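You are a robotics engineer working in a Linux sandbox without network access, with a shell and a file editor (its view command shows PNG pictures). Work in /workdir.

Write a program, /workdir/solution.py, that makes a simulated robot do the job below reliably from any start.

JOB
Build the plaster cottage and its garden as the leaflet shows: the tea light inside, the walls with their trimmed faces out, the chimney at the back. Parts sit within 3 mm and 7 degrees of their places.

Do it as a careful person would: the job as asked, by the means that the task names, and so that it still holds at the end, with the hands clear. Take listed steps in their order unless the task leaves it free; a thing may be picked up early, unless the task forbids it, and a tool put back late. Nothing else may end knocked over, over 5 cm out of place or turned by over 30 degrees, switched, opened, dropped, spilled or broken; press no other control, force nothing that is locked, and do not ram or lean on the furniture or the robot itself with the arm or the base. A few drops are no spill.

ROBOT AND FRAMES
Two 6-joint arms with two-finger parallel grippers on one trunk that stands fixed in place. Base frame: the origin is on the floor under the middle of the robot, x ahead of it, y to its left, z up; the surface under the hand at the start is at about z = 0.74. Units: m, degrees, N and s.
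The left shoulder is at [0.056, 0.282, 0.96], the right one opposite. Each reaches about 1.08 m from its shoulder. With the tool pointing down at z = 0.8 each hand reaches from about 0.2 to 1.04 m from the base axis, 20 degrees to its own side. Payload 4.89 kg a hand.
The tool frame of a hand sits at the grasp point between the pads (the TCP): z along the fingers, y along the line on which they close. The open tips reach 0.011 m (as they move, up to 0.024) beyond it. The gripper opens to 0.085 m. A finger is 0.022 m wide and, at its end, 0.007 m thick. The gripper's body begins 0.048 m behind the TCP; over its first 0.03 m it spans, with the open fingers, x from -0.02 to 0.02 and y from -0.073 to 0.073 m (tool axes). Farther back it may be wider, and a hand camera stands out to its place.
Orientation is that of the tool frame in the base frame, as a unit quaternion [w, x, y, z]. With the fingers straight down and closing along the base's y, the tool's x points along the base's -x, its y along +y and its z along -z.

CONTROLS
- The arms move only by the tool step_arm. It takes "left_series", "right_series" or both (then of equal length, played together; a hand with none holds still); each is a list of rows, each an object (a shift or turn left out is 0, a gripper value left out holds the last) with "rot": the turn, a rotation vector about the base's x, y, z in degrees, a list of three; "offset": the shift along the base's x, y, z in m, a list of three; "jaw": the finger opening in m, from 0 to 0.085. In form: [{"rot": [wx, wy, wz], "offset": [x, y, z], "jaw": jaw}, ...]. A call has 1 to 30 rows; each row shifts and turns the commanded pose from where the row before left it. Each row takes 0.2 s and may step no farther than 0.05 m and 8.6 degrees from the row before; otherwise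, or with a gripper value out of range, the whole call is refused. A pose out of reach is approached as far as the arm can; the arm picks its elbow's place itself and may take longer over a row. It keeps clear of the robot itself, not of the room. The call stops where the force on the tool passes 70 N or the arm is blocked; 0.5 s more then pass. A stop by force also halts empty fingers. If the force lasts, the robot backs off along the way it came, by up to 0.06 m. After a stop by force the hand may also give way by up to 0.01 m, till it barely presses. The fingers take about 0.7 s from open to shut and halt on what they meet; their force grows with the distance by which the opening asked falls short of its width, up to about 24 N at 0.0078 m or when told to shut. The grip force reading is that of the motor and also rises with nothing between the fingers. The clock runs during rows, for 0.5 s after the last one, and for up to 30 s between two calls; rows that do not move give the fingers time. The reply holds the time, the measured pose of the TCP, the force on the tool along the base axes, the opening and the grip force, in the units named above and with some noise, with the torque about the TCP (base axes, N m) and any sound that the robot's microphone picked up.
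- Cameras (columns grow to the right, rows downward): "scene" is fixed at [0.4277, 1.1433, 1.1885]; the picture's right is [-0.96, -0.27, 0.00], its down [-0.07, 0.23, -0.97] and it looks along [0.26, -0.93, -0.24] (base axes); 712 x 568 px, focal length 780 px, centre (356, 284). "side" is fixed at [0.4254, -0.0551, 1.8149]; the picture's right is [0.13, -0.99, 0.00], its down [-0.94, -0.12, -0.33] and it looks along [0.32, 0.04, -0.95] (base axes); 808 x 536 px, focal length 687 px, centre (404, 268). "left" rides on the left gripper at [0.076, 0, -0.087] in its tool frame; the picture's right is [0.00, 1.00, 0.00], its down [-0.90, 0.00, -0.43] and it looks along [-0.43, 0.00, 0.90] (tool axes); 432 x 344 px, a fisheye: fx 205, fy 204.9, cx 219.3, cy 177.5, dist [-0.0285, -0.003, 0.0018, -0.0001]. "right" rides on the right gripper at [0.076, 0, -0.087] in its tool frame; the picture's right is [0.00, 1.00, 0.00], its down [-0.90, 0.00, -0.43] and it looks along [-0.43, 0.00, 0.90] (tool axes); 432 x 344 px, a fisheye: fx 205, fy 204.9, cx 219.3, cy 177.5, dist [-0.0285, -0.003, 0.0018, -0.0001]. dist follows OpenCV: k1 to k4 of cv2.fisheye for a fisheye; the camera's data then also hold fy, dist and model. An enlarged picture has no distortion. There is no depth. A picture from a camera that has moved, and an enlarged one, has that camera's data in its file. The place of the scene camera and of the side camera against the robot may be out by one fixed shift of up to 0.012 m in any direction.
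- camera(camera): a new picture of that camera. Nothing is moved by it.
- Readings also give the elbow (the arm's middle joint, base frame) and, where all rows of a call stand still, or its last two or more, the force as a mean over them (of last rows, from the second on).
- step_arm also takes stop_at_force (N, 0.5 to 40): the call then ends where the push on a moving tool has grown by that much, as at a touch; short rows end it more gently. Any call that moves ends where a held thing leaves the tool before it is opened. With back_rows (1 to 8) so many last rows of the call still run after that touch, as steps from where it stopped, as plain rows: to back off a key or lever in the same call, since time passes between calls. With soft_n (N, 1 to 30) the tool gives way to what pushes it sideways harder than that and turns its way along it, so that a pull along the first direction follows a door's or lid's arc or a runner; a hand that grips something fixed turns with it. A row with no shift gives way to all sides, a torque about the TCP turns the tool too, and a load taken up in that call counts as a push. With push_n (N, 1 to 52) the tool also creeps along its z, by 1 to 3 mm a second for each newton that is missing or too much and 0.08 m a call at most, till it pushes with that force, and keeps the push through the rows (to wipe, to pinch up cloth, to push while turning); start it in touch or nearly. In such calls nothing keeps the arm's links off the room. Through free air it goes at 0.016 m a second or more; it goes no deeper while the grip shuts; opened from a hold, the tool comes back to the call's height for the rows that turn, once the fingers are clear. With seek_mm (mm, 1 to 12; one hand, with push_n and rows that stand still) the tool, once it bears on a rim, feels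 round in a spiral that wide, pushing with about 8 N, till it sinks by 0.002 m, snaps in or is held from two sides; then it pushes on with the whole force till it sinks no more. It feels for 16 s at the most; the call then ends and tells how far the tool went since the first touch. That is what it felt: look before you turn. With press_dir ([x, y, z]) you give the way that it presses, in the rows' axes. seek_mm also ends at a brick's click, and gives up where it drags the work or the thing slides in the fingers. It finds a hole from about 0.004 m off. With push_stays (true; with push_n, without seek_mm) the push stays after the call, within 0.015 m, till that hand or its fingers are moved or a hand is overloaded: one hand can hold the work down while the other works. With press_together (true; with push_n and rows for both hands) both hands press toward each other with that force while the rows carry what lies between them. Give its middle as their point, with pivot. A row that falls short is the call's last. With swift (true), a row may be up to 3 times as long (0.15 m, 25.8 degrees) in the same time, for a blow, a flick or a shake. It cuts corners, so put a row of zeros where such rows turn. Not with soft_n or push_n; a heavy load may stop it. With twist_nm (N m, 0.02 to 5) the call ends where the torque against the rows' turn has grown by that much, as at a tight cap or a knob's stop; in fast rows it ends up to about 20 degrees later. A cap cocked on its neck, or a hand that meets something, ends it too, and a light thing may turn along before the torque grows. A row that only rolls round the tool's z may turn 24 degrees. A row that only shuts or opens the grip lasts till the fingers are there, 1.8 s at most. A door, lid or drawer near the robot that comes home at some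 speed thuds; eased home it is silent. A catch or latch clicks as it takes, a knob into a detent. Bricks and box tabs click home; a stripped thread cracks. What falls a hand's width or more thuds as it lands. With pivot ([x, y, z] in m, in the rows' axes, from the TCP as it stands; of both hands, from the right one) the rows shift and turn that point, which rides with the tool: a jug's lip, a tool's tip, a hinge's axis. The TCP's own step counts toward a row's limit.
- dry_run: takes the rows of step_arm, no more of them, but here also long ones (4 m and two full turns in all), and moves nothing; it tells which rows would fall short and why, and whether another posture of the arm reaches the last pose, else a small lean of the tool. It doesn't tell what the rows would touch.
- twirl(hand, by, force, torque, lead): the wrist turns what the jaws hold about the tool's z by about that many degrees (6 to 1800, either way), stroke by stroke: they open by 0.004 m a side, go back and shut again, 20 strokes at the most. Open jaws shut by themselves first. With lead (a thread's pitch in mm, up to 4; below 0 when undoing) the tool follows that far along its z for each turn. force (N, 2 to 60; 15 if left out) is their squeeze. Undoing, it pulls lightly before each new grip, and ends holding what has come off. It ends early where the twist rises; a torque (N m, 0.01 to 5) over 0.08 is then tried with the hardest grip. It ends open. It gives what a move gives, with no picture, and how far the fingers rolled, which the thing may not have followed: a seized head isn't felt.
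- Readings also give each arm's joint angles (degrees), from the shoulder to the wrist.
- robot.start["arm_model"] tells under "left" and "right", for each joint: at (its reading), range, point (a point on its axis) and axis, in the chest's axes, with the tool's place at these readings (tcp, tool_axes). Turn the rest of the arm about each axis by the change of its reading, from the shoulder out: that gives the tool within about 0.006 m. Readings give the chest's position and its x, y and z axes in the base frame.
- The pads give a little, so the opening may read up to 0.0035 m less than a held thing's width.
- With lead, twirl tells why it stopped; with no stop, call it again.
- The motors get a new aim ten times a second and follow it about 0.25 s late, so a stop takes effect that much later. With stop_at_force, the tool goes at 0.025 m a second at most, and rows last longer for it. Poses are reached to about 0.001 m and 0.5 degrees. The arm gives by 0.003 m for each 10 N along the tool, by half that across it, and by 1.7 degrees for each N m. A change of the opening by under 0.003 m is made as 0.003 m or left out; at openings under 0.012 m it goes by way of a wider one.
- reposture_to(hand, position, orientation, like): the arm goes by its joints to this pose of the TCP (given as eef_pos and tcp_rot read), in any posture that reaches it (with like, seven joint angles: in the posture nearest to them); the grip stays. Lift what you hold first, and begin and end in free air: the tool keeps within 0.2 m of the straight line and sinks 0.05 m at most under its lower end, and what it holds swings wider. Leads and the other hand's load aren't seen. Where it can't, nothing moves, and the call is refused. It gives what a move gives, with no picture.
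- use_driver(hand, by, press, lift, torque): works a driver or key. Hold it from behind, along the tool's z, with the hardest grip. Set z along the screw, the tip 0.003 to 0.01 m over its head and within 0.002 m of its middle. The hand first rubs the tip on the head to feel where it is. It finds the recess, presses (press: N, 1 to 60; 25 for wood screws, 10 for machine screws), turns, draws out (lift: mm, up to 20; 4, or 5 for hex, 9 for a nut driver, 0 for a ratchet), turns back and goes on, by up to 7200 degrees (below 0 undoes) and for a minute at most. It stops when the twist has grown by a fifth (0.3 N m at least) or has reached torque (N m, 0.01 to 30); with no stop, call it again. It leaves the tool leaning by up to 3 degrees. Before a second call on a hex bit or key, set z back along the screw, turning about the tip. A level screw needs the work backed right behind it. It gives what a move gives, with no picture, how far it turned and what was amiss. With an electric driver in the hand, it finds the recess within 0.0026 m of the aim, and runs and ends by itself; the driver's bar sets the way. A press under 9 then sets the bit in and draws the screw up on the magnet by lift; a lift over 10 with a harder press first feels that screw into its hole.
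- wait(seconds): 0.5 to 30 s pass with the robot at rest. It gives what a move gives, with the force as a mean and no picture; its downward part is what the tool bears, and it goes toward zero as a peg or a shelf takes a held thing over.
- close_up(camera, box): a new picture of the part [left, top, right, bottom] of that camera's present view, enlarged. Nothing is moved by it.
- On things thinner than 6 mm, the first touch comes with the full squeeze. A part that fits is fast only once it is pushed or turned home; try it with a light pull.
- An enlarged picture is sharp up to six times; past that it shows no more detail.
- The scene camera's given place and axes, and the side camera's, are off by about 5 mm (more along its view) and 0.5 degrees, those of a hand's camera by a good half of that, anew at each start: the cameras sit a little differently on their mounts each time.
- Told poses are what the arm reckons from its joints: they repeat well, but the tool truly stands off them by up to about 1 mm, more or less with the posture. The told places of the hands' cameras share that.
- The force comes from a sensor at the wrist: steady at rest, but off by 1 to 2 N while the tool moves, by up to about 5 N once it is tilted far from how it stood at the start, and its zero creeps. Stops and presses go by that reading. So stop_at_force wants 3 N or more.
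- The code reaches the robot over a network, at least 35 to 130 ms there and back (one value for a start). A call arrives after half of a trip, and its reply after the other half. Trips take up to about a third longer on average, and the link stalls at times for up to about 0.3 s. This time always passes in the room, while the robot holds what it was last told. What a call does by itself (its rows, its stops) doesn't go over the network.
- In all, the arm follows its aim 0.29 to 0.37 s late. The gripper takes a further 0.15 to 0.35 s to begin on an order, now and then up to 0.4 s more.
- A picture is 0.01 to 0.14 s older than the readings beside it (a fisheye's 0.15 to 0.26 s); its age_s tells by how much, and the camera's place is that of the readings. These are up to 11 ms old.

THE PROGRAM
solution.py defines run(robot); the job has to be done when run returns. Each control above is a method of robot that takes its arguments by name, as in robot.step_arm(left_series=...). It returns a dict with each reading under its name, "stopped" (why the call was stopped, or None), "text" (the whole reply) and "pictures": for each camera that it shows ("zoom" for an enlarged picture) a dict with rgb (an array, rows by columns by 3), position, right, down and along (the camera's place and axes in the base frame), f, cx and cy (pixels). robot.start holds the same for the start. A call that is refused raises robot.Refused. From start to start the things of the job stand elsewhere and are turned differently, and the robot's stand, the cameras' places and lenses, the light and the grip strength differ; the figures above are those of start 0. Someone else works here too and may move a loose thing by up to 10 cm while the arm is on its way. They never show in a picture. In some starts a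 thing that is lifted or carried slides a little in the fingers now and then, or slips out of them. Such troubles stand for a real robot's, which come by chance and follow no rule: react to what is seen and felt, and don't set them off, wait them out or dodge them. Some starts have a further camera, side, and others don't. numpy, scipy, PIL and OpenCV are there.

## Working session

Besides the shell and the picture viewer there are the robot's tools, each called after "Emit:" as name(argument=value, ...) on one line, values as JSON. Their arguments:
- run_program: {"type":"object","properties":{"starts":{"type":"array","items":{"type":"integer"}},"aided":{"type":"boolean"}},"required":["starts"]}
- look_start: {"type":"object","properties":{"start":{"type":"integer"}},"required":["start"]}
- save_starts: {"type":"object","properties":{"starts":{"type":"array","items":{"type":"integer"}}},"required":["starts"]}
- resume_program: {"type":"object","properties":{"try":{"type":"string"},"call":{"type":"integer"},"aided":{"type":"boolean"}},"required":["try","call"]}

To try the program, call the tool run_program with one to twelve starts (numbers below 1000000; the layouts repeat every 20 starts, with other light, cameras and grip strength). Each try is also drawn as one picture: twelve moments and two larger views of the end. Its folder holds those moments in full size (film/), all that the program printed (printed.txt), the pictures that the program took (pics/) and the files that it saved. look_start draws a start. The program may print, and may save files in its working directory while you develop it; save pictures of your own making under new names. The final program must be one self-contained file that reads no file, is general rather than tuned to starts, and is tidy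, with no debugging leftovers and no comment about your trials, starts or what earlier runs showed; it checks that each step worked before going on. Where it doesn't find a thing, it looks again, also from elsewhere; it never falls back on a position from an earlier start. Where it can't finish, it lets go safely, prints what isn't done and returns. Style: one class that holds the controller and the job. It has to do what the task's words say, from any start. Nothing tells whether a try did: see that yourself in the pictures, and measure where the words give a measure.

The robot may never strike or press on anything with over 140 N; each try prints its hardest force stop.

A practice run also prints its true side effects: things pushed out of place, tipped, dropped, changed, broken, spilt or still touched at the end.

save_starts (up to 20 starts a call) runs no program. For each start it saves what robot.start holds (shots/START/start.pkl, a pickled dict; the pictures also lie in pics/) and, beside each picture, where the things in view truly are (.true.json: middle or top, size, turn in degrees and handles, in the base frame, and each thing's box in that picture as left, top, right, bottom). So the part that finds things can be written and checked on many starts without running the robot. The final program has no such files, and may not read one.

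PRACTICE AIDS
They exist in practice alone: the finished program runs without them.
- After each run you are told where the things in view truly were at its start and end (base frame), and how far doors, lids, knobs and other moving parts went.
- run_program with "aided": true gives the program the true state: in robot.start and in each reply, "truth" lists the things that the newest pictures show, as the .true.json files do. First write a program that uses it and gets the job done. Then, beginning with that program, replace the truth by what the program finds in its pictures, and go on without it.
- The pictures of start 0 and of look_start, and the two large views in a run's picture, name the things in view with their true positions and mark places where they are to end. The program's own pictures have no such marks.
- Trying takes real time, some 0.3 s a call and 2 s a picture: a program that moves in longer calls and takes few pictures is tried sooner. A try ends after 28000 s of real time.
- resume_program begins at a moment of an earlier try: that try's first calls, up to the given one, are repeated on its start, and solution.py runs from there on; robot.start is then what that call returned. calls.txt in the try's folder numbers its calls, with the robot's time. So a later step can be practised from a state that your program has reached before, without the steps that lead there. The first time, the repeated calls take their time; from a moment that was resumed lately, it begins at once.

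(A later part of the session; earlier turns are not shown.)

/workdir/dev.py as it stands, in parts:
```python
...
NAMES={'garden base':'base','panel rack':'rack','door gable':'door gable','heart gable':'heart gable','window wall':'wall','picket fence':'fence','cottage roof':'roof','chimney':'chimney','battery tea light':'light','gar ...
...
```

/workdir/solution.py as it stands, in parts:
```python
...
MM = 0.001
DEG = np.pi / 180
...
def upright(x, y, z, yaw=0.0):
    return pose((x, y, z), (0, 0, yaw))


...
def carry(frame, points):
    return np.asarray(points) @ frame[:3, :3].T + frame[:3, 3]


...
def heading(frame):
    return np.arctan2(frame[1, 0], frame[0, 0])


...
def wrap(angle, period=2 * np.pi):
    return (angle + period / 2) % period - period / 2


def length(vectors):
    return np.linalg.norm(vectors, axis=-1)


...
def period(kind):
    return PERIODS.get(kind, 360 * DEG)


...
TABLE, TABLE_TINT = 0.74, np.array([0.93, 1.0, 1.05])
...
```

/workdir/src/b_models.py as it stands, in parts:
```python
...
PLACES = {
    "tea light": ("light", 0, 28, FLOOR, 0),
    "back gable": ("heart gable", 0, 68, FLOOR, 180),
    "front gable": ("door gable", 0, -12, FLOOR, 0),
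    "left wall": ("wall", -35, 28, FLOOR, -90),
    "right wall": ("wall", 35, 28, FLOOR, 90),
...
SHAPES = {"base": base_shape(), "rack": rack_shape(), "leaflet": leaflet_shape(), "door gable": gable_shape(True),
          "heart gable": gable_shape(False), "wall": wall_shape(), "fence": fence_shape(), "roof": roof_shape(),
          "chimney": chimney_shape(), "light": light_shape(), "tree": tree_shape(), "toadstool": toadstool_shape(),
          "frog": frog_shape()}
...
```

View /workdir/runs/056_start172/film.png

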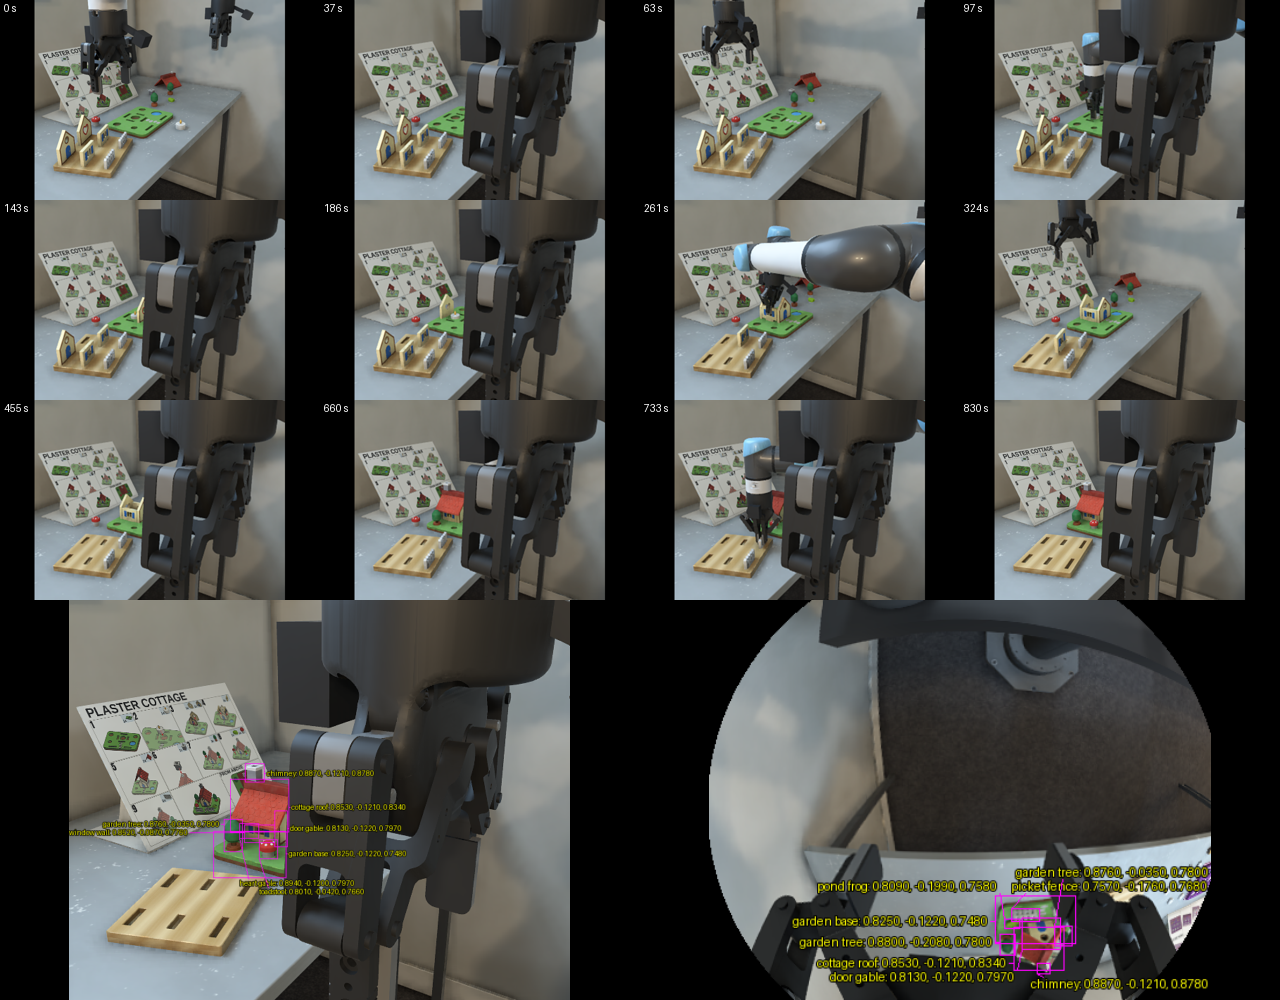

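```bash
cd /workdir && mkdir -p tmp && cp solution.py tmp/sol_056.py && cat > meas.py <<'E'
import sys,re
from dev import *
def parse(line):
    return [dict(name=m[0].strip(),centre=np.array(eval(m[1])),yaw=float(m[2])) for m in re.findall(r'([a-z ]+?) middle (\[.*?\]), turned (-?[\d.]+)',line)]
for line in open(sys.argv[1]):
    if not line.strip(): continue
    k,rest=line.split(':',1); ts=parse(rest)
    base=[t for t in ts if t['name']=='garden base'][0]
    best=None
    # the base's yaw and middle are rounded: take the frame inside that rounding which fits the parts best
    for dy in np.linspace(-.5,.5,5):
      for ox in (-.5,0,.5):
       for oy in (-.5,0,.5):
        B=upright(base['centre'][0]+ox*MM,base['centre'][1]+oy*MM,TABLE,(base['yaw']+dy)*DEG); out=[]
        for name,(kind,x,y,z,yaw) in PLACES.items():
            goal=B@upright(x*MM,y*MM,z*MM,yaw*DEG); c=carry(goal,SHAPES[kind].middle)
            t=min([t for t in ts if NAMES.get(t['name'])==kind],key=lambda t:length(c-t['centre']))
            out.append((name,length(t['centre']-c)*1000,abs(wrap(t['yaw']*DEG-heading(goal),period(kind) or 1e-9)/DEG)))
        s=sum(o[1]**2 for o in out)
        if dy==0 and ox==0 and oy==0: raw=out
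        if best is None or s<best[0]: best=(s,out)
    w=max(raw,key=lambda o:o[1]); wb=max(best[1],key=lambda o:o[1]); a=max(raw,key=lambda o:o[2])
    print(k,f'worst shift as rounded {w[0]} {w[1]:.1f} mm | within rounding {wb[0]} {wb[1]:.1f} mm | worst turn {a[0]} {a[2]:.0f} deg')
E
cat > tmp/e056.txt <<'E'
163: garden base middle [0.764, -0.179, 0.748], turned 87.0 degrees; door gable middle [0.776, -0.18, 0.797], turned 87.0 degrees; heart gable middle [0.695, -0.175, 0.798], turned -93.0 degrees; window wall middle [0.738, -0.142, 0.776], turned 177.0 degrees; picket fence middle [0.837, -0.13, 0.768], turned 87.0 degrees; window wall middle [0.734, -0.213, 0.776], turned -2.0 degrees; picket fence middle [0.831, -0.235, 0.768], turned 87.0 degrees; cottage roof middle [0.736, -0.177, 0.835], turned 87.0 degrees; chimney middle [0.701, -0.175, 0.879], turned 86.0 degrees; battery tea light middle [0.735, -0.177, 0.765], turned 171.0 degrees; garden tree middle [0.707, -0.261, 0.78], turned 76.0 degrees; garden tree middle [0.716, -0.09, 0.78], turned 73.0 degrees; toadstool middle [0.781, -0.259, 0.766], turned -41.0 degrees; pond frog middle [0.787, -0.102, 0.758], turned 84.0 degrees
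164: garden base middle [0.836, -0.141, 0.748], turned -93.0 degrees; door gable middle [0.824, -0.141, 0.798], turned -92.0 degrees; heart gable middle [0.905, -0.145, 0.797], turned 88.0 degrees; window wall middle [0.863, -0.178, 0.776], turned -2.0 degrees; picket fence middle [0.764, -0.19, 0.768], turned -92.0 degrees; window wall middle [0.866, -0.107, 0.776], turned 178.0 degrees; picket fence middle [0.769, -0.085, 0.768], turned -93.0 degrees; cottage roof middle [0.863, -0.143, 0.835], turned -93.0 degrees; chimney middle [0.897, -0.145, 0.879], turned 177.0 degrees; battery tea light middle [0.864, -0.143, 0.765], turned -22.0 degrees; garden tree middle [0.893, -0.058, 0.78], turned 28.0 degrees; garden tree middle [0.884, -0.23, 0.78], turned 111.0 degrees; toadstool middle [0.818, -0.06, 0.766], turned 104.0 degrees; pond frog middle [0.814, -0.219, 0.758], turned -95.0 degrees
165: garden base middle [0.876, -0.189, 0.748], turned -92.0 degrees; door gable middle [0.864, -0.189, 0.797], turned -93.0 degrees; heart gable middle [0.944, -0.192, 0.797], turned 87.0 degrees; window wall middle [0.903, -0.226, 0.776], turned -2.0 degrees; picket fence middle [0.808, -0.134, 0.768], turned -93.0 degrees; window wall middle [0.906, -0.156, 0.776], turned 178.0 degrees; picket fence middle [0.803, -0.239, 0.768], turned -92.0 degrees; cottage roof middle [0.904, -0.19, 0.834], turned -93.0 degrees; chimney middle [0.938, -0.192, 0.878], turned -3.0 degrees; battery tea light middle [0.903, -0.19, 0.765], turned -107.0 degrees; garden tree middle [0.925, -0.277, 0.78], turned 41.0 degrees; garden tree middle [0.932, -0.105, 0.78], turned 88.0 degrees; toadstool middle [0.858, -0.107, 0.766], turned -176.0 degrees; pond frog middle [0.854, -0.266, 0.758], turned -94.0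 degrees
166: garden base middle [0.725, -0.013, 0.748], turned -2.0 degrees; door gable middle [0.725, -0.025, 0.797], turned -2.0 degrees; heart gable middle [0.727, 0.056, 0.797], turned 178.0 degrees; window wall middle [0.761, 0.014, 0.776], turned 88.0 degrees; picket fence middle [0.775, -0.085, 0.768], turned -2.0 degrees; window wall middle [0.69, 0.016, 0.776], turned -92.0 degrees; picket fence middle [0.671, -0.081, 0.768], turned -2.0 degrees; cottage roof middle [0.726, 0.014, 0.835], turned -2.0 degrees; chimney middle [0.726, 0.048, 0.879], turned 88.0 degrees; battery tea light middle [0.725, 0.016, 0.765], turned 40.0 degrees; garden tree middle [0.641, 0.041, 0.78], turned 137.0 degrees; garden tree middle [0.813, 0.036, 0.78], turned 127.0 degrees; toadstool middle [0.644, -0.032, 0.766], turned -120.0 degrees; pond frog middle [0.803, -0.033, 0.758], turned -3.0 degrees
167: garden base middle [0.794, -0.128, 0.748], turned -82.0 degrees; door gable middle [0.782, -0.13, 0.797], turned -82.0 degrees; heart gable middle [0.862, -0.12, 0.797], turned 98.0 degrees; window wall middle [0.816, -0.09, 0.776], turned -172.0 degrees; picket fence middle [0.731, -0.189, 0.768], turned -82.0 degrees; window wall middle [0.826, -0.159, 0.776], turned 8.0 degrees; picket fence middle [0.717, -0.086, 0.768], turned -82.0 degrees; cottage roof middle [0.821, -0.125, 0.835], turned -82.0 degrees; chimney middle [0.855, -0.121, 0.878], turned 8.0 degrees; battery tea light middle [0.821, -0.124, 0.765], turned -79.0 degrees; garden tree middle [0.856, -0.207, 0.78], turned 169.0 degrees; garden tree middle [0.833, -0.036, 0.78], turned -127.0 degrees; toadstool middle [0.761, -0.052, 0.766], turned 16.0 degrees; pond frog middle [0.786, -0.209, 0.758], turned -85.0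 degrees
168: garden base middle [0.799, -0.12, 0.748], turned -86.0 degrees; door gable middle [0.787, -0.121, 0.797], turned -86.0 degrees; heart gable middle [0.867, -0.115, 0.797], turned 94.0 degrees; window wall middle [0.825, -0.083, 0.776], turned -176.0 degrees; picket fence middle [0.734, -0.177, 0.768], turned -86.0 degrees; window wall middle [0.83, -0.153, 0.776], turned 4.0 degrees; picket fence middle [0.726, -0.074, 0.768], turned -86.0 degrees; cottage roof middle [0.827, -0.118, 0.835], turned -86.0 degrees; chimney middle [0.861, -0.116, 0.879], turned 94.0 degrees; battery tea light middle [0.827, -0.118, 0.765], turned -57.0 degrees; garden tree middle [0.858, -0.202, 0.78], turned 172.0 degrees; garden tree middle [0.844, -0.03, 0.78], turned -31.0 degrees; toadstool middle [0.771, -0.042, 0.766], turned 150.0 degrees; pond frog middle [0.786, -0.199, 0.758], turned -88.0 degrees
169: garden base middle [0.73, -0.11, 0.748], turned 1.0 degrees; door gable middle [0.731, -0.123, 0.797], turned 1.0 degrees; heart gable middle [0.729, -0.042, 0.797], turned -178.0 degrees; window wall middle [0.764, -0.081, 0.776], turned 92.0 degrees; picket fence middle [0.784, -0.18, 0.768], turned 2.0 degrees; window wall middle [0.695, -0.083, 0.776], turned -88.0 degrees; picket fence middle [0.68, -0.182, 0.768], turned 2.0 degrees; cottage roof middle [0.73, -0.083, 0.835], turned 2.0 degrees; chimney middle [0.728, -0.049, 0.879], turned -179.0 degrees; battery tea light middle [0.729, -0.083, 0.765], turned 26.0 degrees; garden tree middle [0.816, -0.057, 0.78], turned 127.0 degrees; garden tree middle [0.643, -0.061, 0.78], turned -130.0 degrees; toadstool middle [0.651, -0.135, 0.766], turned 90.0 degrees; pond frog middle [0.808, -0.127, 0.758], turned -1.0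 degrees
171: garden base middle [0.822, -0.217, 0.748], turned -87.0 degrees; door gable middle [0.809, -0.217, 0.797], turned -87.0 degrees; heart gable middle [0.889, -0.213, 0.797], turned 93.0 degrees; window wall middle [0.851, -0.25, 0.776], turned 3.0 degrees; picket fence middle [0.754, -0.273, 0.768], turned -87.0 degrees; window wall middle [0.847, -0.18, 0.776], turned -177.0 degrees; picket fence middle [0.748, -0.169, 0.768], turned -87.0 degrees; cottage roof middle [0.849, -0.215, 0.835], turned -87.0 degrees; chimney middle [0.884, -0.214, 0.879], turned -87.0 degrees; battery tea light middle [0.849, -0.216, 0.765], turned 107.0 degrees; garden tree middle [0.878, -0.299, 0.78], turned -69.0 degrees; garden tree middle [0.869, -0.127, 0.78], turned 35.0 degrees; toadstool middle [0.796, -0.138, 0.766], turned -22.0 degrees; pond frog middle [0.807, -0.295, 0.758], turned -89.0 degrees
172: garden base middle [0.825, -0.122, 0.748], turned -89.0 degrees; door gable middle [0.813, -0.122, 0.797], turned -88.0 degrees; heart gable middle [0.894, -0.12, 0.797], turned 91.0 degrees; window wall middle [0.852, -0.087, 0.776], turned -178.0 degrees; picket fence middle [0.757, -0.176, 0.768], turned -89.0 degrees; window wall middle [0.854, -0.157, 0.776], turned 2.0 degrees; picket fence middle [0.754, -0.072, 0.768], turned -89.0 degrees; cottage roof middle [0.853, -0.121, 0.834], turned -89.0 degrees; chimney middle [0.887, -0.121, 0.878], turned -179.0 degrees; battery tea light middle [0.854, -0.121, 0.765], turned 126.0 degrees; garden tree middle [0.88, -0.208, 0.78], turned 85.0 degrees; garden tree middle [0.876, -0.035, 0.78], turned -84.0 degrees; toadstool middle [0.801, -0.042, 0.766], turned 47.0 degrees; pond frog middle [0.809, -0.199, 0.758],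 turned -90.0 degrees
174: garden base middle [0.857, -0.244, 0.748], turned -86.0 degrees; door gable middle [0.844, -0.245, 0.797], turned -86.0 degrees; heart gable middle [0.924, -0.239, 0.797], turned 94.0 degrees; window wall middle [0.886, -0.277, 0.776], turned 4.0 degrees; picket fence middle [0.79, -0.301, 0.768], turned -86.0 degrees; window wall middle [0.882, -0.207, 0.776], turned -176.0 degrees; picket fence middle [0.784, -0.197, 0.768], turned -86.0 degrees; cottage roof middle [0.884, -0.242, 0.834], turned -86.0 degrees; chimney middle [0.918, -0.24, 0.878], turned 95.0 degrees; battery tea light middle [0.885, -0.242, 0.765], turned 178.0 degrees; garden tree middle [0.902, -0.155, 0.78], turned 8.0 degrees; garden tree middle [0.914, -0.326, 0.78], turned -115.0 degrees; toadstool middle [0.829, -0.166, 0.766], turned 22.0 degrees; pond frog middle [0.842, -0.323, 0.758], turned -89.0 degrees
E
python3 meas.py tmp/e056.txt; cat src/b_models.py | sed -n '1,197p'
```

```text
163 worst shift as rounded back gable 1.5 mm | within rounding left wall 1.2 mm | worst turn frog 3 deg
164 worst shift as rounded frog 1.7 mm | within rounding roof 1.6 mm | worst turn frog 2 deg
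165 worst shift as rounded toadstool 1.8 mm | within rounding right fence 1.4 mm | worst turn frog 2 deg
166 worst shift as rounded frog 2.1 mm | within rounding frog 1.4 mm | worst turn frog 1 deg
167 worst shift as rounded chimney 1.8 mm | within rounding back gable 1.3 mm | worst turn frog 3 deg
168 worst shift as rounded right fence 1.3 mm | within rounding chimney 1.0 mm | worst turn frog 2 deg
169 worst shift as rounded toadstool 1.7 mm | within rounding frog 1.2 mm | worst turn frog 2 deg
171 worst shift as rounded left tree 1.5 mm | within rounding tea light 1.3 mm | worst turn frog 2 deg
172 worst shift as rounded frog 2.3 mm | within rounding frog 1.6 mm | worst turn front gable 1 deg
174 worst shift as rounded right wall 1.4 mm | within rounding left fence 1.0 mm | worst turn frog 3 deg


# ---------------------------------------------------------------- the kit
# A thing's origin is the middle of its foot. A panel is wide along x and has its trimmed face toward -y;
# the base has its path toward -y, the roof its peg toward +y and the frog its eyes toward +y.

PLATE, POND, FLOOR = 16.0, 12.0, 8.0
SLOT_SIZES = {"gable": (23, 6), "wall": (19, 6), "fence": (26, 5)}
RIDGE_TOP, ROOF_SEAT, PEG = 70.1, 54.5, 34.0
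LEAFLET_LEAN = 30 * DEG
FRONT = np.array([0.0, -1.0, 0.0])

# Each place of the leaflet: kind of part, then x, y, z (mm) and turn (degrees) on the base.
PLACES = {
    "tea light": ("light", 0, 28, FLOOR, 0),
    "back gable": ("heart gable", 0, 68, FLOOR, 180),
    "front gable": ("door gable", 0, -12, FLOOR, 0),
    "left wall": ("wall", -35, 28, FLOOR, -90),
    "right wall": ("wall", 35, 28, FLOOR, 90),
    "roof": ("roof", 0, 28, ROOF_SEAT, 0),
    "chimney": ("chimney", 0, 28 + PEG, ROOF_SEAT + RIDGE_TOP, 0),
    "left tree": ("tree", -86, 52, FLOOR, 0),
    "right tree": ("tree", 86, 52, FLOOR, 0),
    "frog": ("frog", 78, -22, POND, 0),
    "toadstool": ("toadstool", -80, -22, FLOOR, 0),
    "left fence": ("fence", -52, -70, FLOOR, 0),
    "right fence": ("fence", 52, -70, FLOOR, 0),
}
RACK_SLOTS = [(size, x, y) for size, y in (("gable", 65), ("wall", 0), ("fence", -65)) for x in (56, -56)]


def base_shape():
    slots = [oblong(0, y, 23, 6) for y in (68, -12)] + [oblong(x, 28, 6, 19) for x in (-35, 35)]
    slots += [oblong(x, -70, 26, 5) for x in (-52, 52)]
    holes = slots + [oval(0, 28, 18.8), oval(-86, 52, 14.7), oval(86, 52, 14.7), oval(-80, -22, 11.7)]
    pond = oval(78, -22, 22)
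    stones = [oval(1, -29, 10, 6.6), oval(-3, -46, 10.6, 7.1), oval(3, -62, 9.2, 6.1), oval(-1, -77, 9.5, 6.4)]
    drawn = [edge for figure in (*holes, pond, *stones) for edge in ring_edges(post(figure, [PLATE]), UP)]
    lawn = np.array([(x, y) for x in np.linspace(-104, 104, 20) for y in np.linspace(-78, 78, 15)])
    for figure in (*holes, pond, *stones):
        lawn = lawn[outside(hull_planes(post(figure, (-9, 9))), post(lawn, [0])) > 2]
    painted = [("green", spots(post(lawn, [PLATE]), UP)), ("blue", spots(post(oval(78, -22, 15, 9, 12), [POND]), UP)),
               ("not green", spots(post([figure.mean(axis=0) for figure in (*holes, *stones)], [PLATE - 3]), UP))]
    return make_shape([post(oblong(0, 0, 115, 88, 20), (0, PLATE))], 3, painted=painted, drawn=drawn)


def rack_shape():
    wood = post([(x, y) for x in np.linspace(-93, 93, 12) for y in np.linspace(-78, 78, 10)], [PLATE])
    around = post([(x, y) for x in np.linspace(-108, 108, 13) for y in np.linspace(-93, 93, 11)
                   if abs(x) > 100 or abs(y) > 85], [PLATE])
    drawn = [edge for size, x, y in RACK_SLOTS
             for edge in ring_edges(post(oblong(x, y, *SLOT_SIZES[size]), [PLATE]), UP)]
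    return make_shape([post(oblong(0, 0, 100, 85, 4), (0, PLATE))], 3, drawn=drawn,
                      painted=[("wood", spots(wood, UP)), ("not wood", spots(around, UP))])


def panel_paint(plain, figures, absent=()):
    """Marks for a cream panel with coloured figures on its trimmed face; its back shows none, nor the absent ones."""
    return ([(colour, spots(slab(points, [-5]), FRONT)) for colour, points in (("cream", plain), *figures)]
            + [("not " + colour, spots(slab(points, [5]), -FRONT)) for colour, points in (*figures, *absent)]
            + [("cream", spots(slab(plain, [5]), -FRONT))])


def gable_shape(with_door):
    body = [(-40, 8), (40, 8), (40, 58), (0, 98), (-40, 58)]
    trim = [(-35.3, 12.7), (35.3, 12.7), (35.3, 56), (0, 91.4), (-35.3, 56)]
    door = ("blue", oval(0, 28, 7, 11, 10))
    heart = ("rust", [(side * x, z) for x, z in ((17, 51), (15, 44), (9, 36), (3, 31)) for side in (1, -1)])
    plain = [(side * x, z) for x, z in ((19, 21), (27, 21), (27, 31), (28, 41), (28, 51), (15, 66)) for side in (1, -1)]
    painted = panel_paint(plain, [door], [heart]) if with_door else panel_paint(plain, [heart], [door])
    return make_shape([slab(body, (-5, 5)), box((-22, 22), (-5, 5), (0.3, 8))], 1.5, painted=painted,
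                      drawn=ring_edges(slab(trim, [-5.1]), FRONT))


def wall_shape():
    shutters, panes = [oblong(x, 33, 5.5, 12) for x in (-18.5, 18.5)], [oblong(x, 34, 4.25, 10) for x in (-5.75, 5.75)]
    drawn = [edge for figures, side in ((shutters, 1), (panes, -1)) for figure in figures
             for edge in ring_edges(slab(figure, [-5.1 * side]), FRONT * side)]
    painted = panel_paint(list(product((-29, -15, 0, 15, 29), (13, 51))),
                          [("blue", list(product((-21, -16, 16, 21), (27, 33, 39))))])
    return make_shape([box((-34, 34), (-5, 5), (8, 56)), box((-18, 18), (-5, 5), (0.3, 8))], 1.5,
                      painted=painted, drawn=drawn)


def fence_shape():
    pickets = [slab([(x - 4.5, 8), (x + 4.5, 8), (x + 4.5, 34), (x, 39), (x - 4.5, 34)], (-4, 4))
               for x in range(-26, 27, 13)]
    rails = [box((-26, 26), (-4, 4), (8, 13)), box((-26, 26), (-4, 4), (24, 29)), box((-25, 25), (-4, 4), (0.3, 8))]
    return make_shape(pickets + rails, 1.2, ["grey"] * len(pickets))


def roof_shape():
    slopes = [slab([(0, 52.5), (s * 52.5, 0), (s * 57, 0), (s * 57, 4.3), (0, 61.3)], (-54, 54)) for s in (-1, 1)]
    ridge = box((-11, 11), (-54, 54), (51, RIDGE_TOP))
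    peg = box((-5, 5), (PEG - 5, PEG + 5), (RIDGE_TOP, 80))
    return make_shape([*slopes, ridge, peg], 2, ["red", "red", "red", "grey"])


def chimney_shape():
    flue = oblong(0, 0, 5.7, 5.7)
    painted = [("dark", spots(post(oblong(0, 0, 2, 2), [28]), UP)), ("grey", spots(post(oblong(0, 0, 9, 9), [28]), UP))]
    painted += [("grey", spots([side * 12.4 + UP * 25], side)) for side in (X, Y, -X, -Y)]
    return make_shape([box((-10.5, 10.5), (-10.5, 10.5), (0.5, 22)), box((-12.4, 12.4), (-12.4, 12.4), (22, 27.7))], 1,
                      painted=painted, drawn=ring_edges(post(flue, [28]), UP))


def light_shape():
    flame = lathe([(2, 19), (4.2, 23), (4.2, 26), (2.5, 31), (0.6, 35)])
    return make_shape([flame, lathe([(18, 0), (18, 18.8)])], 1.5, ["amber", "grey"])


def tree_shape():
    crown = lathe([(12, 24), (16.5, 30), (16.5, 48), (11.5, 57), (5, 64)])
    return make_shape([crown, lathe([(14, 0), (14, 14)]), lathe([(5, 14), (5, 24)])], 1.5, ["leaf"], rounded=True)


def toadstool_shape():
    cap = lathe([(16, 20), (16, 27.5), (13, 33), (7, 36)])
    return make_shape([cap, lathe([(11, 0), (11, 12), (9, 20)])], 1.5, ["red"], rounded=True)


def frog_shape():
    outlines = [oval(0, 0, 19.2, 11.3), oval(-5.9, 10.6, 6.2, count=20), oval(5.9, 10.6, 6.2, count=20)]
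    return make_shape([post(outline, (0.3, 8.5)) for outline in outlines], 1.2, ["lime"] * 3, rounded=True,
                      bulk=[post(oval(0, 2, 16, 12, 8), (8, 12))])


def leaflet_shape():
    """The origin is the middle of the sheet's lower edge."""
    def on_sheet(points, behind=0):
        return carry(pose(turn=(-LEAFLET_LEAN, 0, 0)), slab(points, np.atleast_1d(behind)))

    facing = carry(pose(turn=(-LEAFLET_LEAN, 0, 0)), FRONT)
    drawings = [(-148, 215), (-52, 198), (52, 204), (154, 204), (-147, 113), (53, 113), (153, 113),
                (-147, 23), (-20, 28), (125, 22)]
    lawns = [(x + dx, z + dz) for x, z in drawings for dx, dz in ((-22, 10), (0, 0), (22, 10))]
    paper = [(x, z) for x in (-100, 0, 100) for z in (95, 125, 160, 255)] + [(-50, 125), (-95, 40), (50, 40), (195, 50)]
    roofs = [(115, 60), (135, 60), (-20, 60), (-142, 148)]
    figures = (("pale green", lawns), ("not pale green", paper), ("red", roofs))
    return make_shape([on_sheet(oblong(0, 154, 210, 154), (0, 2))], 6,
                      painted=[(colour, spots(on_sheet(points), facing)) for colour, points in figures])


SHAPES = {"base": base_shape(), "rack": rack_shape(), "leaflet": leaflet_shape(), "door gable": gable_shape(True),
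          "heart gable": gable_shape(False), "wall": wall_shape(), "fence": fence_shape(), "roof": roof_shape(),
          "chimney": chimney_shape(), "light": light_shape(), "tree": tree_shape(), "toadstool": toadstool_shape(),
          "frog": frog_shape()}


# ---------------------------------------------------------------- the gripper (tool axes)

WIDEST = 85 * MM
CAMERA_PLACE = np.array([0.076, 0, -0.087])


def tip_reach(opening):
    """How far the finger tips reach beyond the TCP."""
    return np.sqrt(0.0575 ** 2 - (opening / 2 - 0.0057) ** 2) - 0.033


def gripper_pieces(opening):
    """Convex pieces of the hand at this opening, the two pads first."""
    inner, tip = opening / 2 / MM, tip_reach(opening) / MM

    def from_tip(*corners):
        return [(inner + out, tip - back) for out, back in corners]

    knuckle = (61 + opening / MM * 0.1, -63 - opening / MM * 0.2)
    pad = [(side * x, tip - back) for x, back in ((8.5, 0), (11, 2.5), (11, 37.5)) for side in (1, -1)]
    outlines = [(7.5, from_tip((7, 6), (11, 6), (13.5, 13), (14, 37), (7, 37))),
                (14, from_tip((2, 37.5), (15, 35), (31, 49), (31, 57), (2, 57))),
                (19.5, from_tip((1, 42), (13, 42)) + [(20, -78), (7, -78)]),
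                (12, from_tip((31, 49)) + [knuckle, (knuckle[0] - 8, knuckle[1] - 8), (30, -88)] + from_tip((20, 52)))]
    pieces = [slab(pad, (side * inner, side * (inner + 7.5))) for side in (1, -1)]
    pieces += [np.array([(x, side * y, z) for y, z in outline for x in (-half, half)])
               for half, outline in outlines for side in (1, -1)]
    pieces += [np.vstack([box((-20, 20), (-36, 36), [-63]), post(oval(0, 0, 39, count=12), (-85, -150))]),
               post(oval(0, 0, 45, count=12), (-150, -290)), box((-62, -35), (-20, 20), (-115, -68)),
               np.vstack([box((58, 100), (-19, 19), (-114, -72)), box([35], (-6, 6), (-120, -100))]),
               box((-20, 20), (-15, 15), (-63, -46))]
    return [piece * MM for piece in pieces]


@lru_cache(maxsize=None)
def gripper_model(millimetres):
    """Points on the hand's skin, and the pieces that its own camera sees."""
    pieces = gripper_pieces(millimetres * MM)
    skin = []
    for k, piece in enumerate(pieces):
        spacing = 4 * MM if k < 4 else 7 * MM if k < 10 else 14 * MM
        count = int(ConvexHull(piece).area / spacing ** 2 / 2)
        skin += [piece, sample_edges(hull_edges(piece), spacing)[:, :3], sample_faces(piece, count)[:, :3]]
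    return Record(skin=np.vstack(skin), solid=make_solid(pieces[:11]))


def gripper(opening):
    return gripper_model(round(min(opening, WIDEST) / MM))
```

```bash
cd /workdir && cat pm.py; for k in 163 167 168 171 172 174; do echo == $k; cat runs/056_start$k/printed.txt; ls runs/056_start$k/pics | wc -l; done; head -20 runs/056_start171/calls.txt; grep -n -i "stop\|thud\|left the" runs/056_start172/calls.txt | head -40
```

```text
import cv2,numpy as np,glob,sys
d,a,b=sys.argv[1],int(sys.argv[2]),int(sys.argv[3])
fs=[f for f in sorted(glob.glob(f'runs/{d}/pics/*zoom.png')) if a<=int(f.split('/')[-1][:3])<=b]
ims=[cv2.imread(f) for f in fs]
for i,f in zip(ims,fs): cv2.putText(i,f.split('/')[-1][:3],(5,20),0,.7,(0,255,255),2)
while len(ims)%4: ims.append(ims[0]*0)
cv2.imwrite('m.png',np.vstack([np.hstack(ims[k:k+4]) for k in range(0,len(ims),4)]))
== 163
left tree: the tree isn't where it was
The cottage and its garden are built.
218
== 167
left fence: the fence isn't where it was
The cottage and its garden are built.
244
== 168
left fence: the fence isn't where it was
The cottage and its garden are built.
252
== 171
frog: the frog doesn't go into its place
frog: the frog isn't where it was
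The cottage and its garden are built.
280
== 172
right wall: the arm was stopped in row 5 (right hand): the held thing left the tool; the commanded pose is now the measured one
left tree: the arm was stopped in row 6 (right hand): the held thing left the tool; the commanded pose is now the measured one
The cottage and its garden are built.
260
== 174
right tree: the arm was stopped in row 4 (right hand): the held thing left the tool; the commanded pose is now the measured one
The cottage and its garden are built.
230
1 3.0 s step_arm
2 5.8 s step_arm
3 6.0 s camera
4 7.5 s step_arm
5 7.6 s camera
6 10.9 s step_arm
7 11.0 s camera
8 14.6 s step_arm
9 14.7 s close_up
10 17.4 s step_arm
11 17.5 s close_up
12 20.1 s step_arm
13 20.2 s close_up
14 23.3 s step_arm
15 23.4 s close_up
16 26.4 s step_arm
17 26.6 s close_up
18 29.2 s step_arm
19 29.4 s close_up
20 32.3 s step_arm
```

```bash
cd /workdir; cmp solution.py tmp/sol_056.py && echo same; python3 - <<'E'
import glob,cv2,numpy as np
def sheet(d,a,b,out,cols=8,size=200):
    fs=[f for f in sorted(glob.glob(f'runs/{d}/pics/*.png')) if a<=int(f.split('/')[-1][:3])<=b]
    ims=[cv2.resize(cv2.imread(f),(size,size),interpolation=cv2.INTER_AREA) for f in fs]
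    for i,f in zip(ims,fs): cv2.putText(i,f.split('/')[-1][:3],(5,20),0,.6,(0,255,255),2)
    while len(ims)%cols: ims.append(ims[0]*0)
    cv2.imwrite(out,np.vstack([np.hstack(ims[k:k+cols]) for k in range(0,len(ims),cols)]))
sheet('056_start171',82,129,'m.png')
E
ls runs/056_start171/pics | head; ls runs/056_start171/pics | tail -4
```

```text
same
000_left.json
000_left.png
000_right.json
000_right.png
000_scene.json
000_scene.png
000_side.json
000_side.png
004_right.json
004_right.png
545_zoom.json
545_zoom.png
548_zoom.json
548_zoom.png
```

View /workdir/m.png

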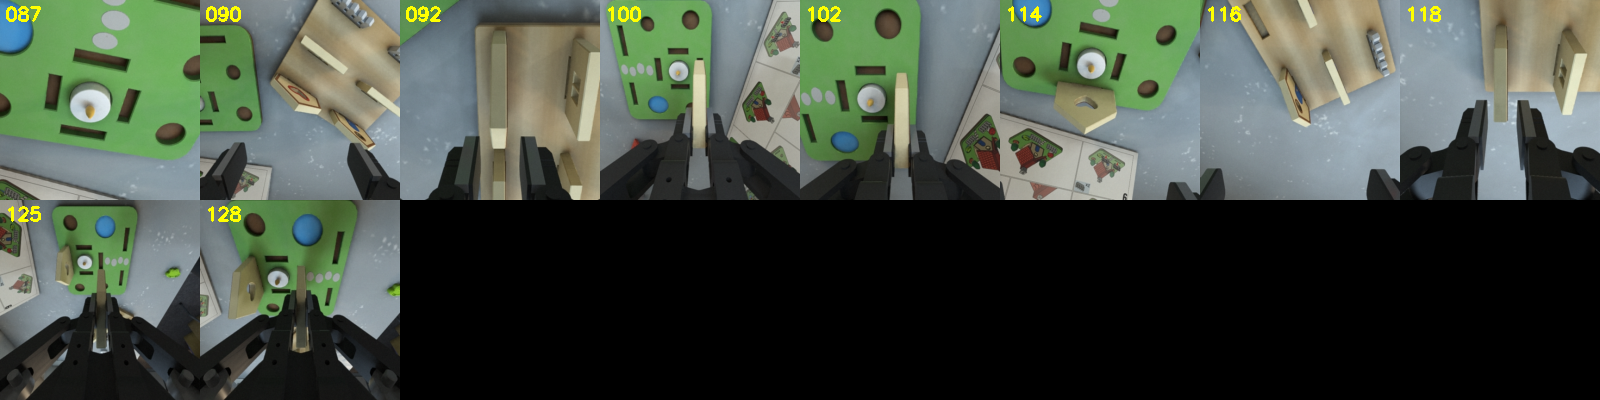

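```bash
cd /workdir && cat > sheet.py <<'E'
import glob,cv2,numpy as np,sys
d,a,b,out=sys.argv[1],int(sys.argv[2]),int(sys.argv[3]),sys.argv[4]
cols=int(sys.argv[5]) if len(sys.argv)>5 else 7; size=1680//cols
fs=[f for f in sorted(glob.glob(f'runs/{d}/pics/*.png')) if a<=int(f.split('/')[-1][:3])<=b]
ims=[cv2.resize(cv2.imread(f),(size,size),interpolation=cv2.INTER_AREA) for f in fs]
for i,f in zip(ims,fs): cv2.putText(i,f.split('/')[-1][:3],(5,20),0,.6,(0,255,255),2)
while len(ims)%cols: ims.append(ims[0]*0)
cv2.imwrite(out,np.vstack([np.hstack(ims[k:k+cols]) for k in range(0,len(ims),cols)]))
print(len(fs))
E
python3 sheet.py 056_start171 310 460 m.png
```

```text
32
```

View /workdir/m.png

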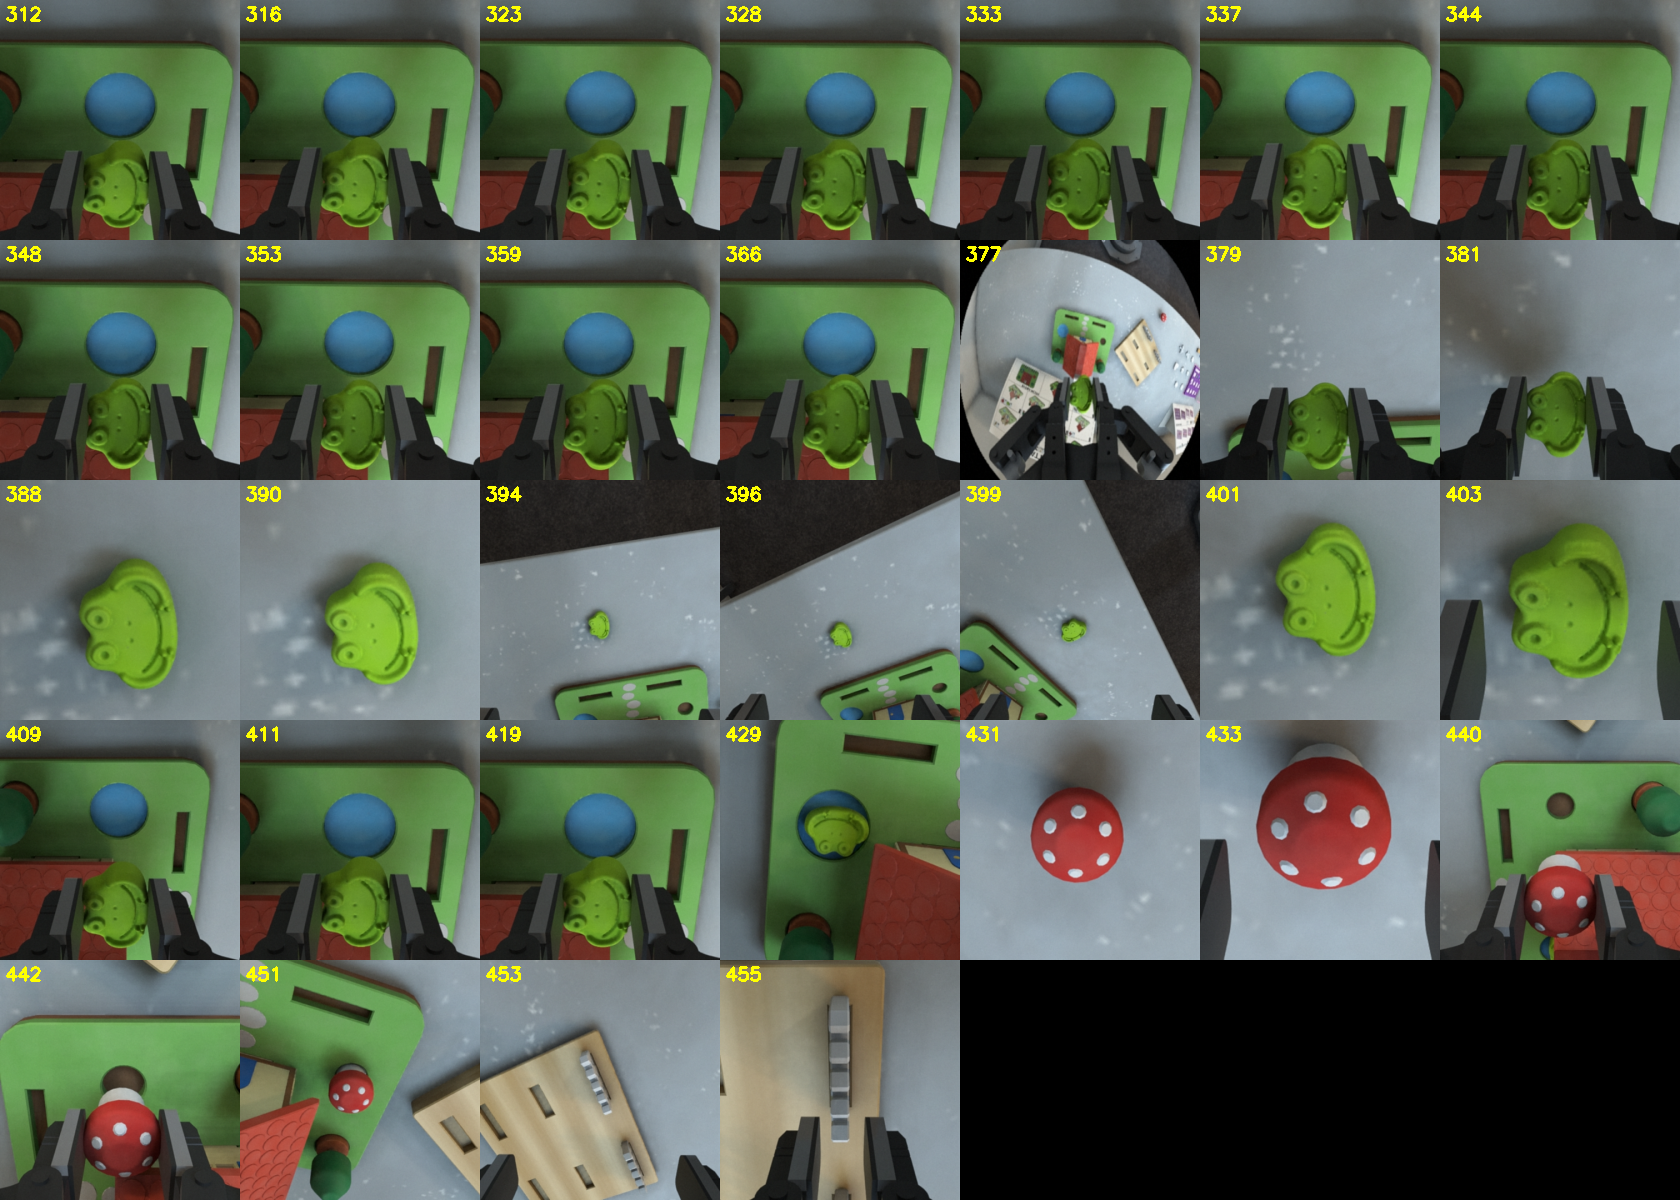

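```bash
cd /workdir && ls runs/056_start167/pics | grep png | tail -32 | tr '\n' ' '; python3 sheet.py 056_start167 345 460 m.png; python3 sheet.py 056_start168 335 460 m2.png; python3 sheet.py 056_start163 225 300 m3.png
```

```text
339_zoom.png 341_zoom.png 348_zoom.png 351_zoom.png 353_zoom.png 359_zoom.png 362_zoom.png 368_zoom.png 378_zoom.png 380_zoom.png 386_zoom.png 388_zoom.png 390_zoom.png 393_zoom.png 395_zoom.png 397_zoom.png 403_zoom.png 405_zoom.png 411_zoom.png 416_zoom.png 418_zoom.png 424_zoom.png 426_zoom.png 435_zoom.png 437_zoom.png 439_zoom.png 441_zoom.png 443_zoom.png 445_zoom.png 447_zoom.png 449_zoom.png 451_zoom.png 30
33
18
```

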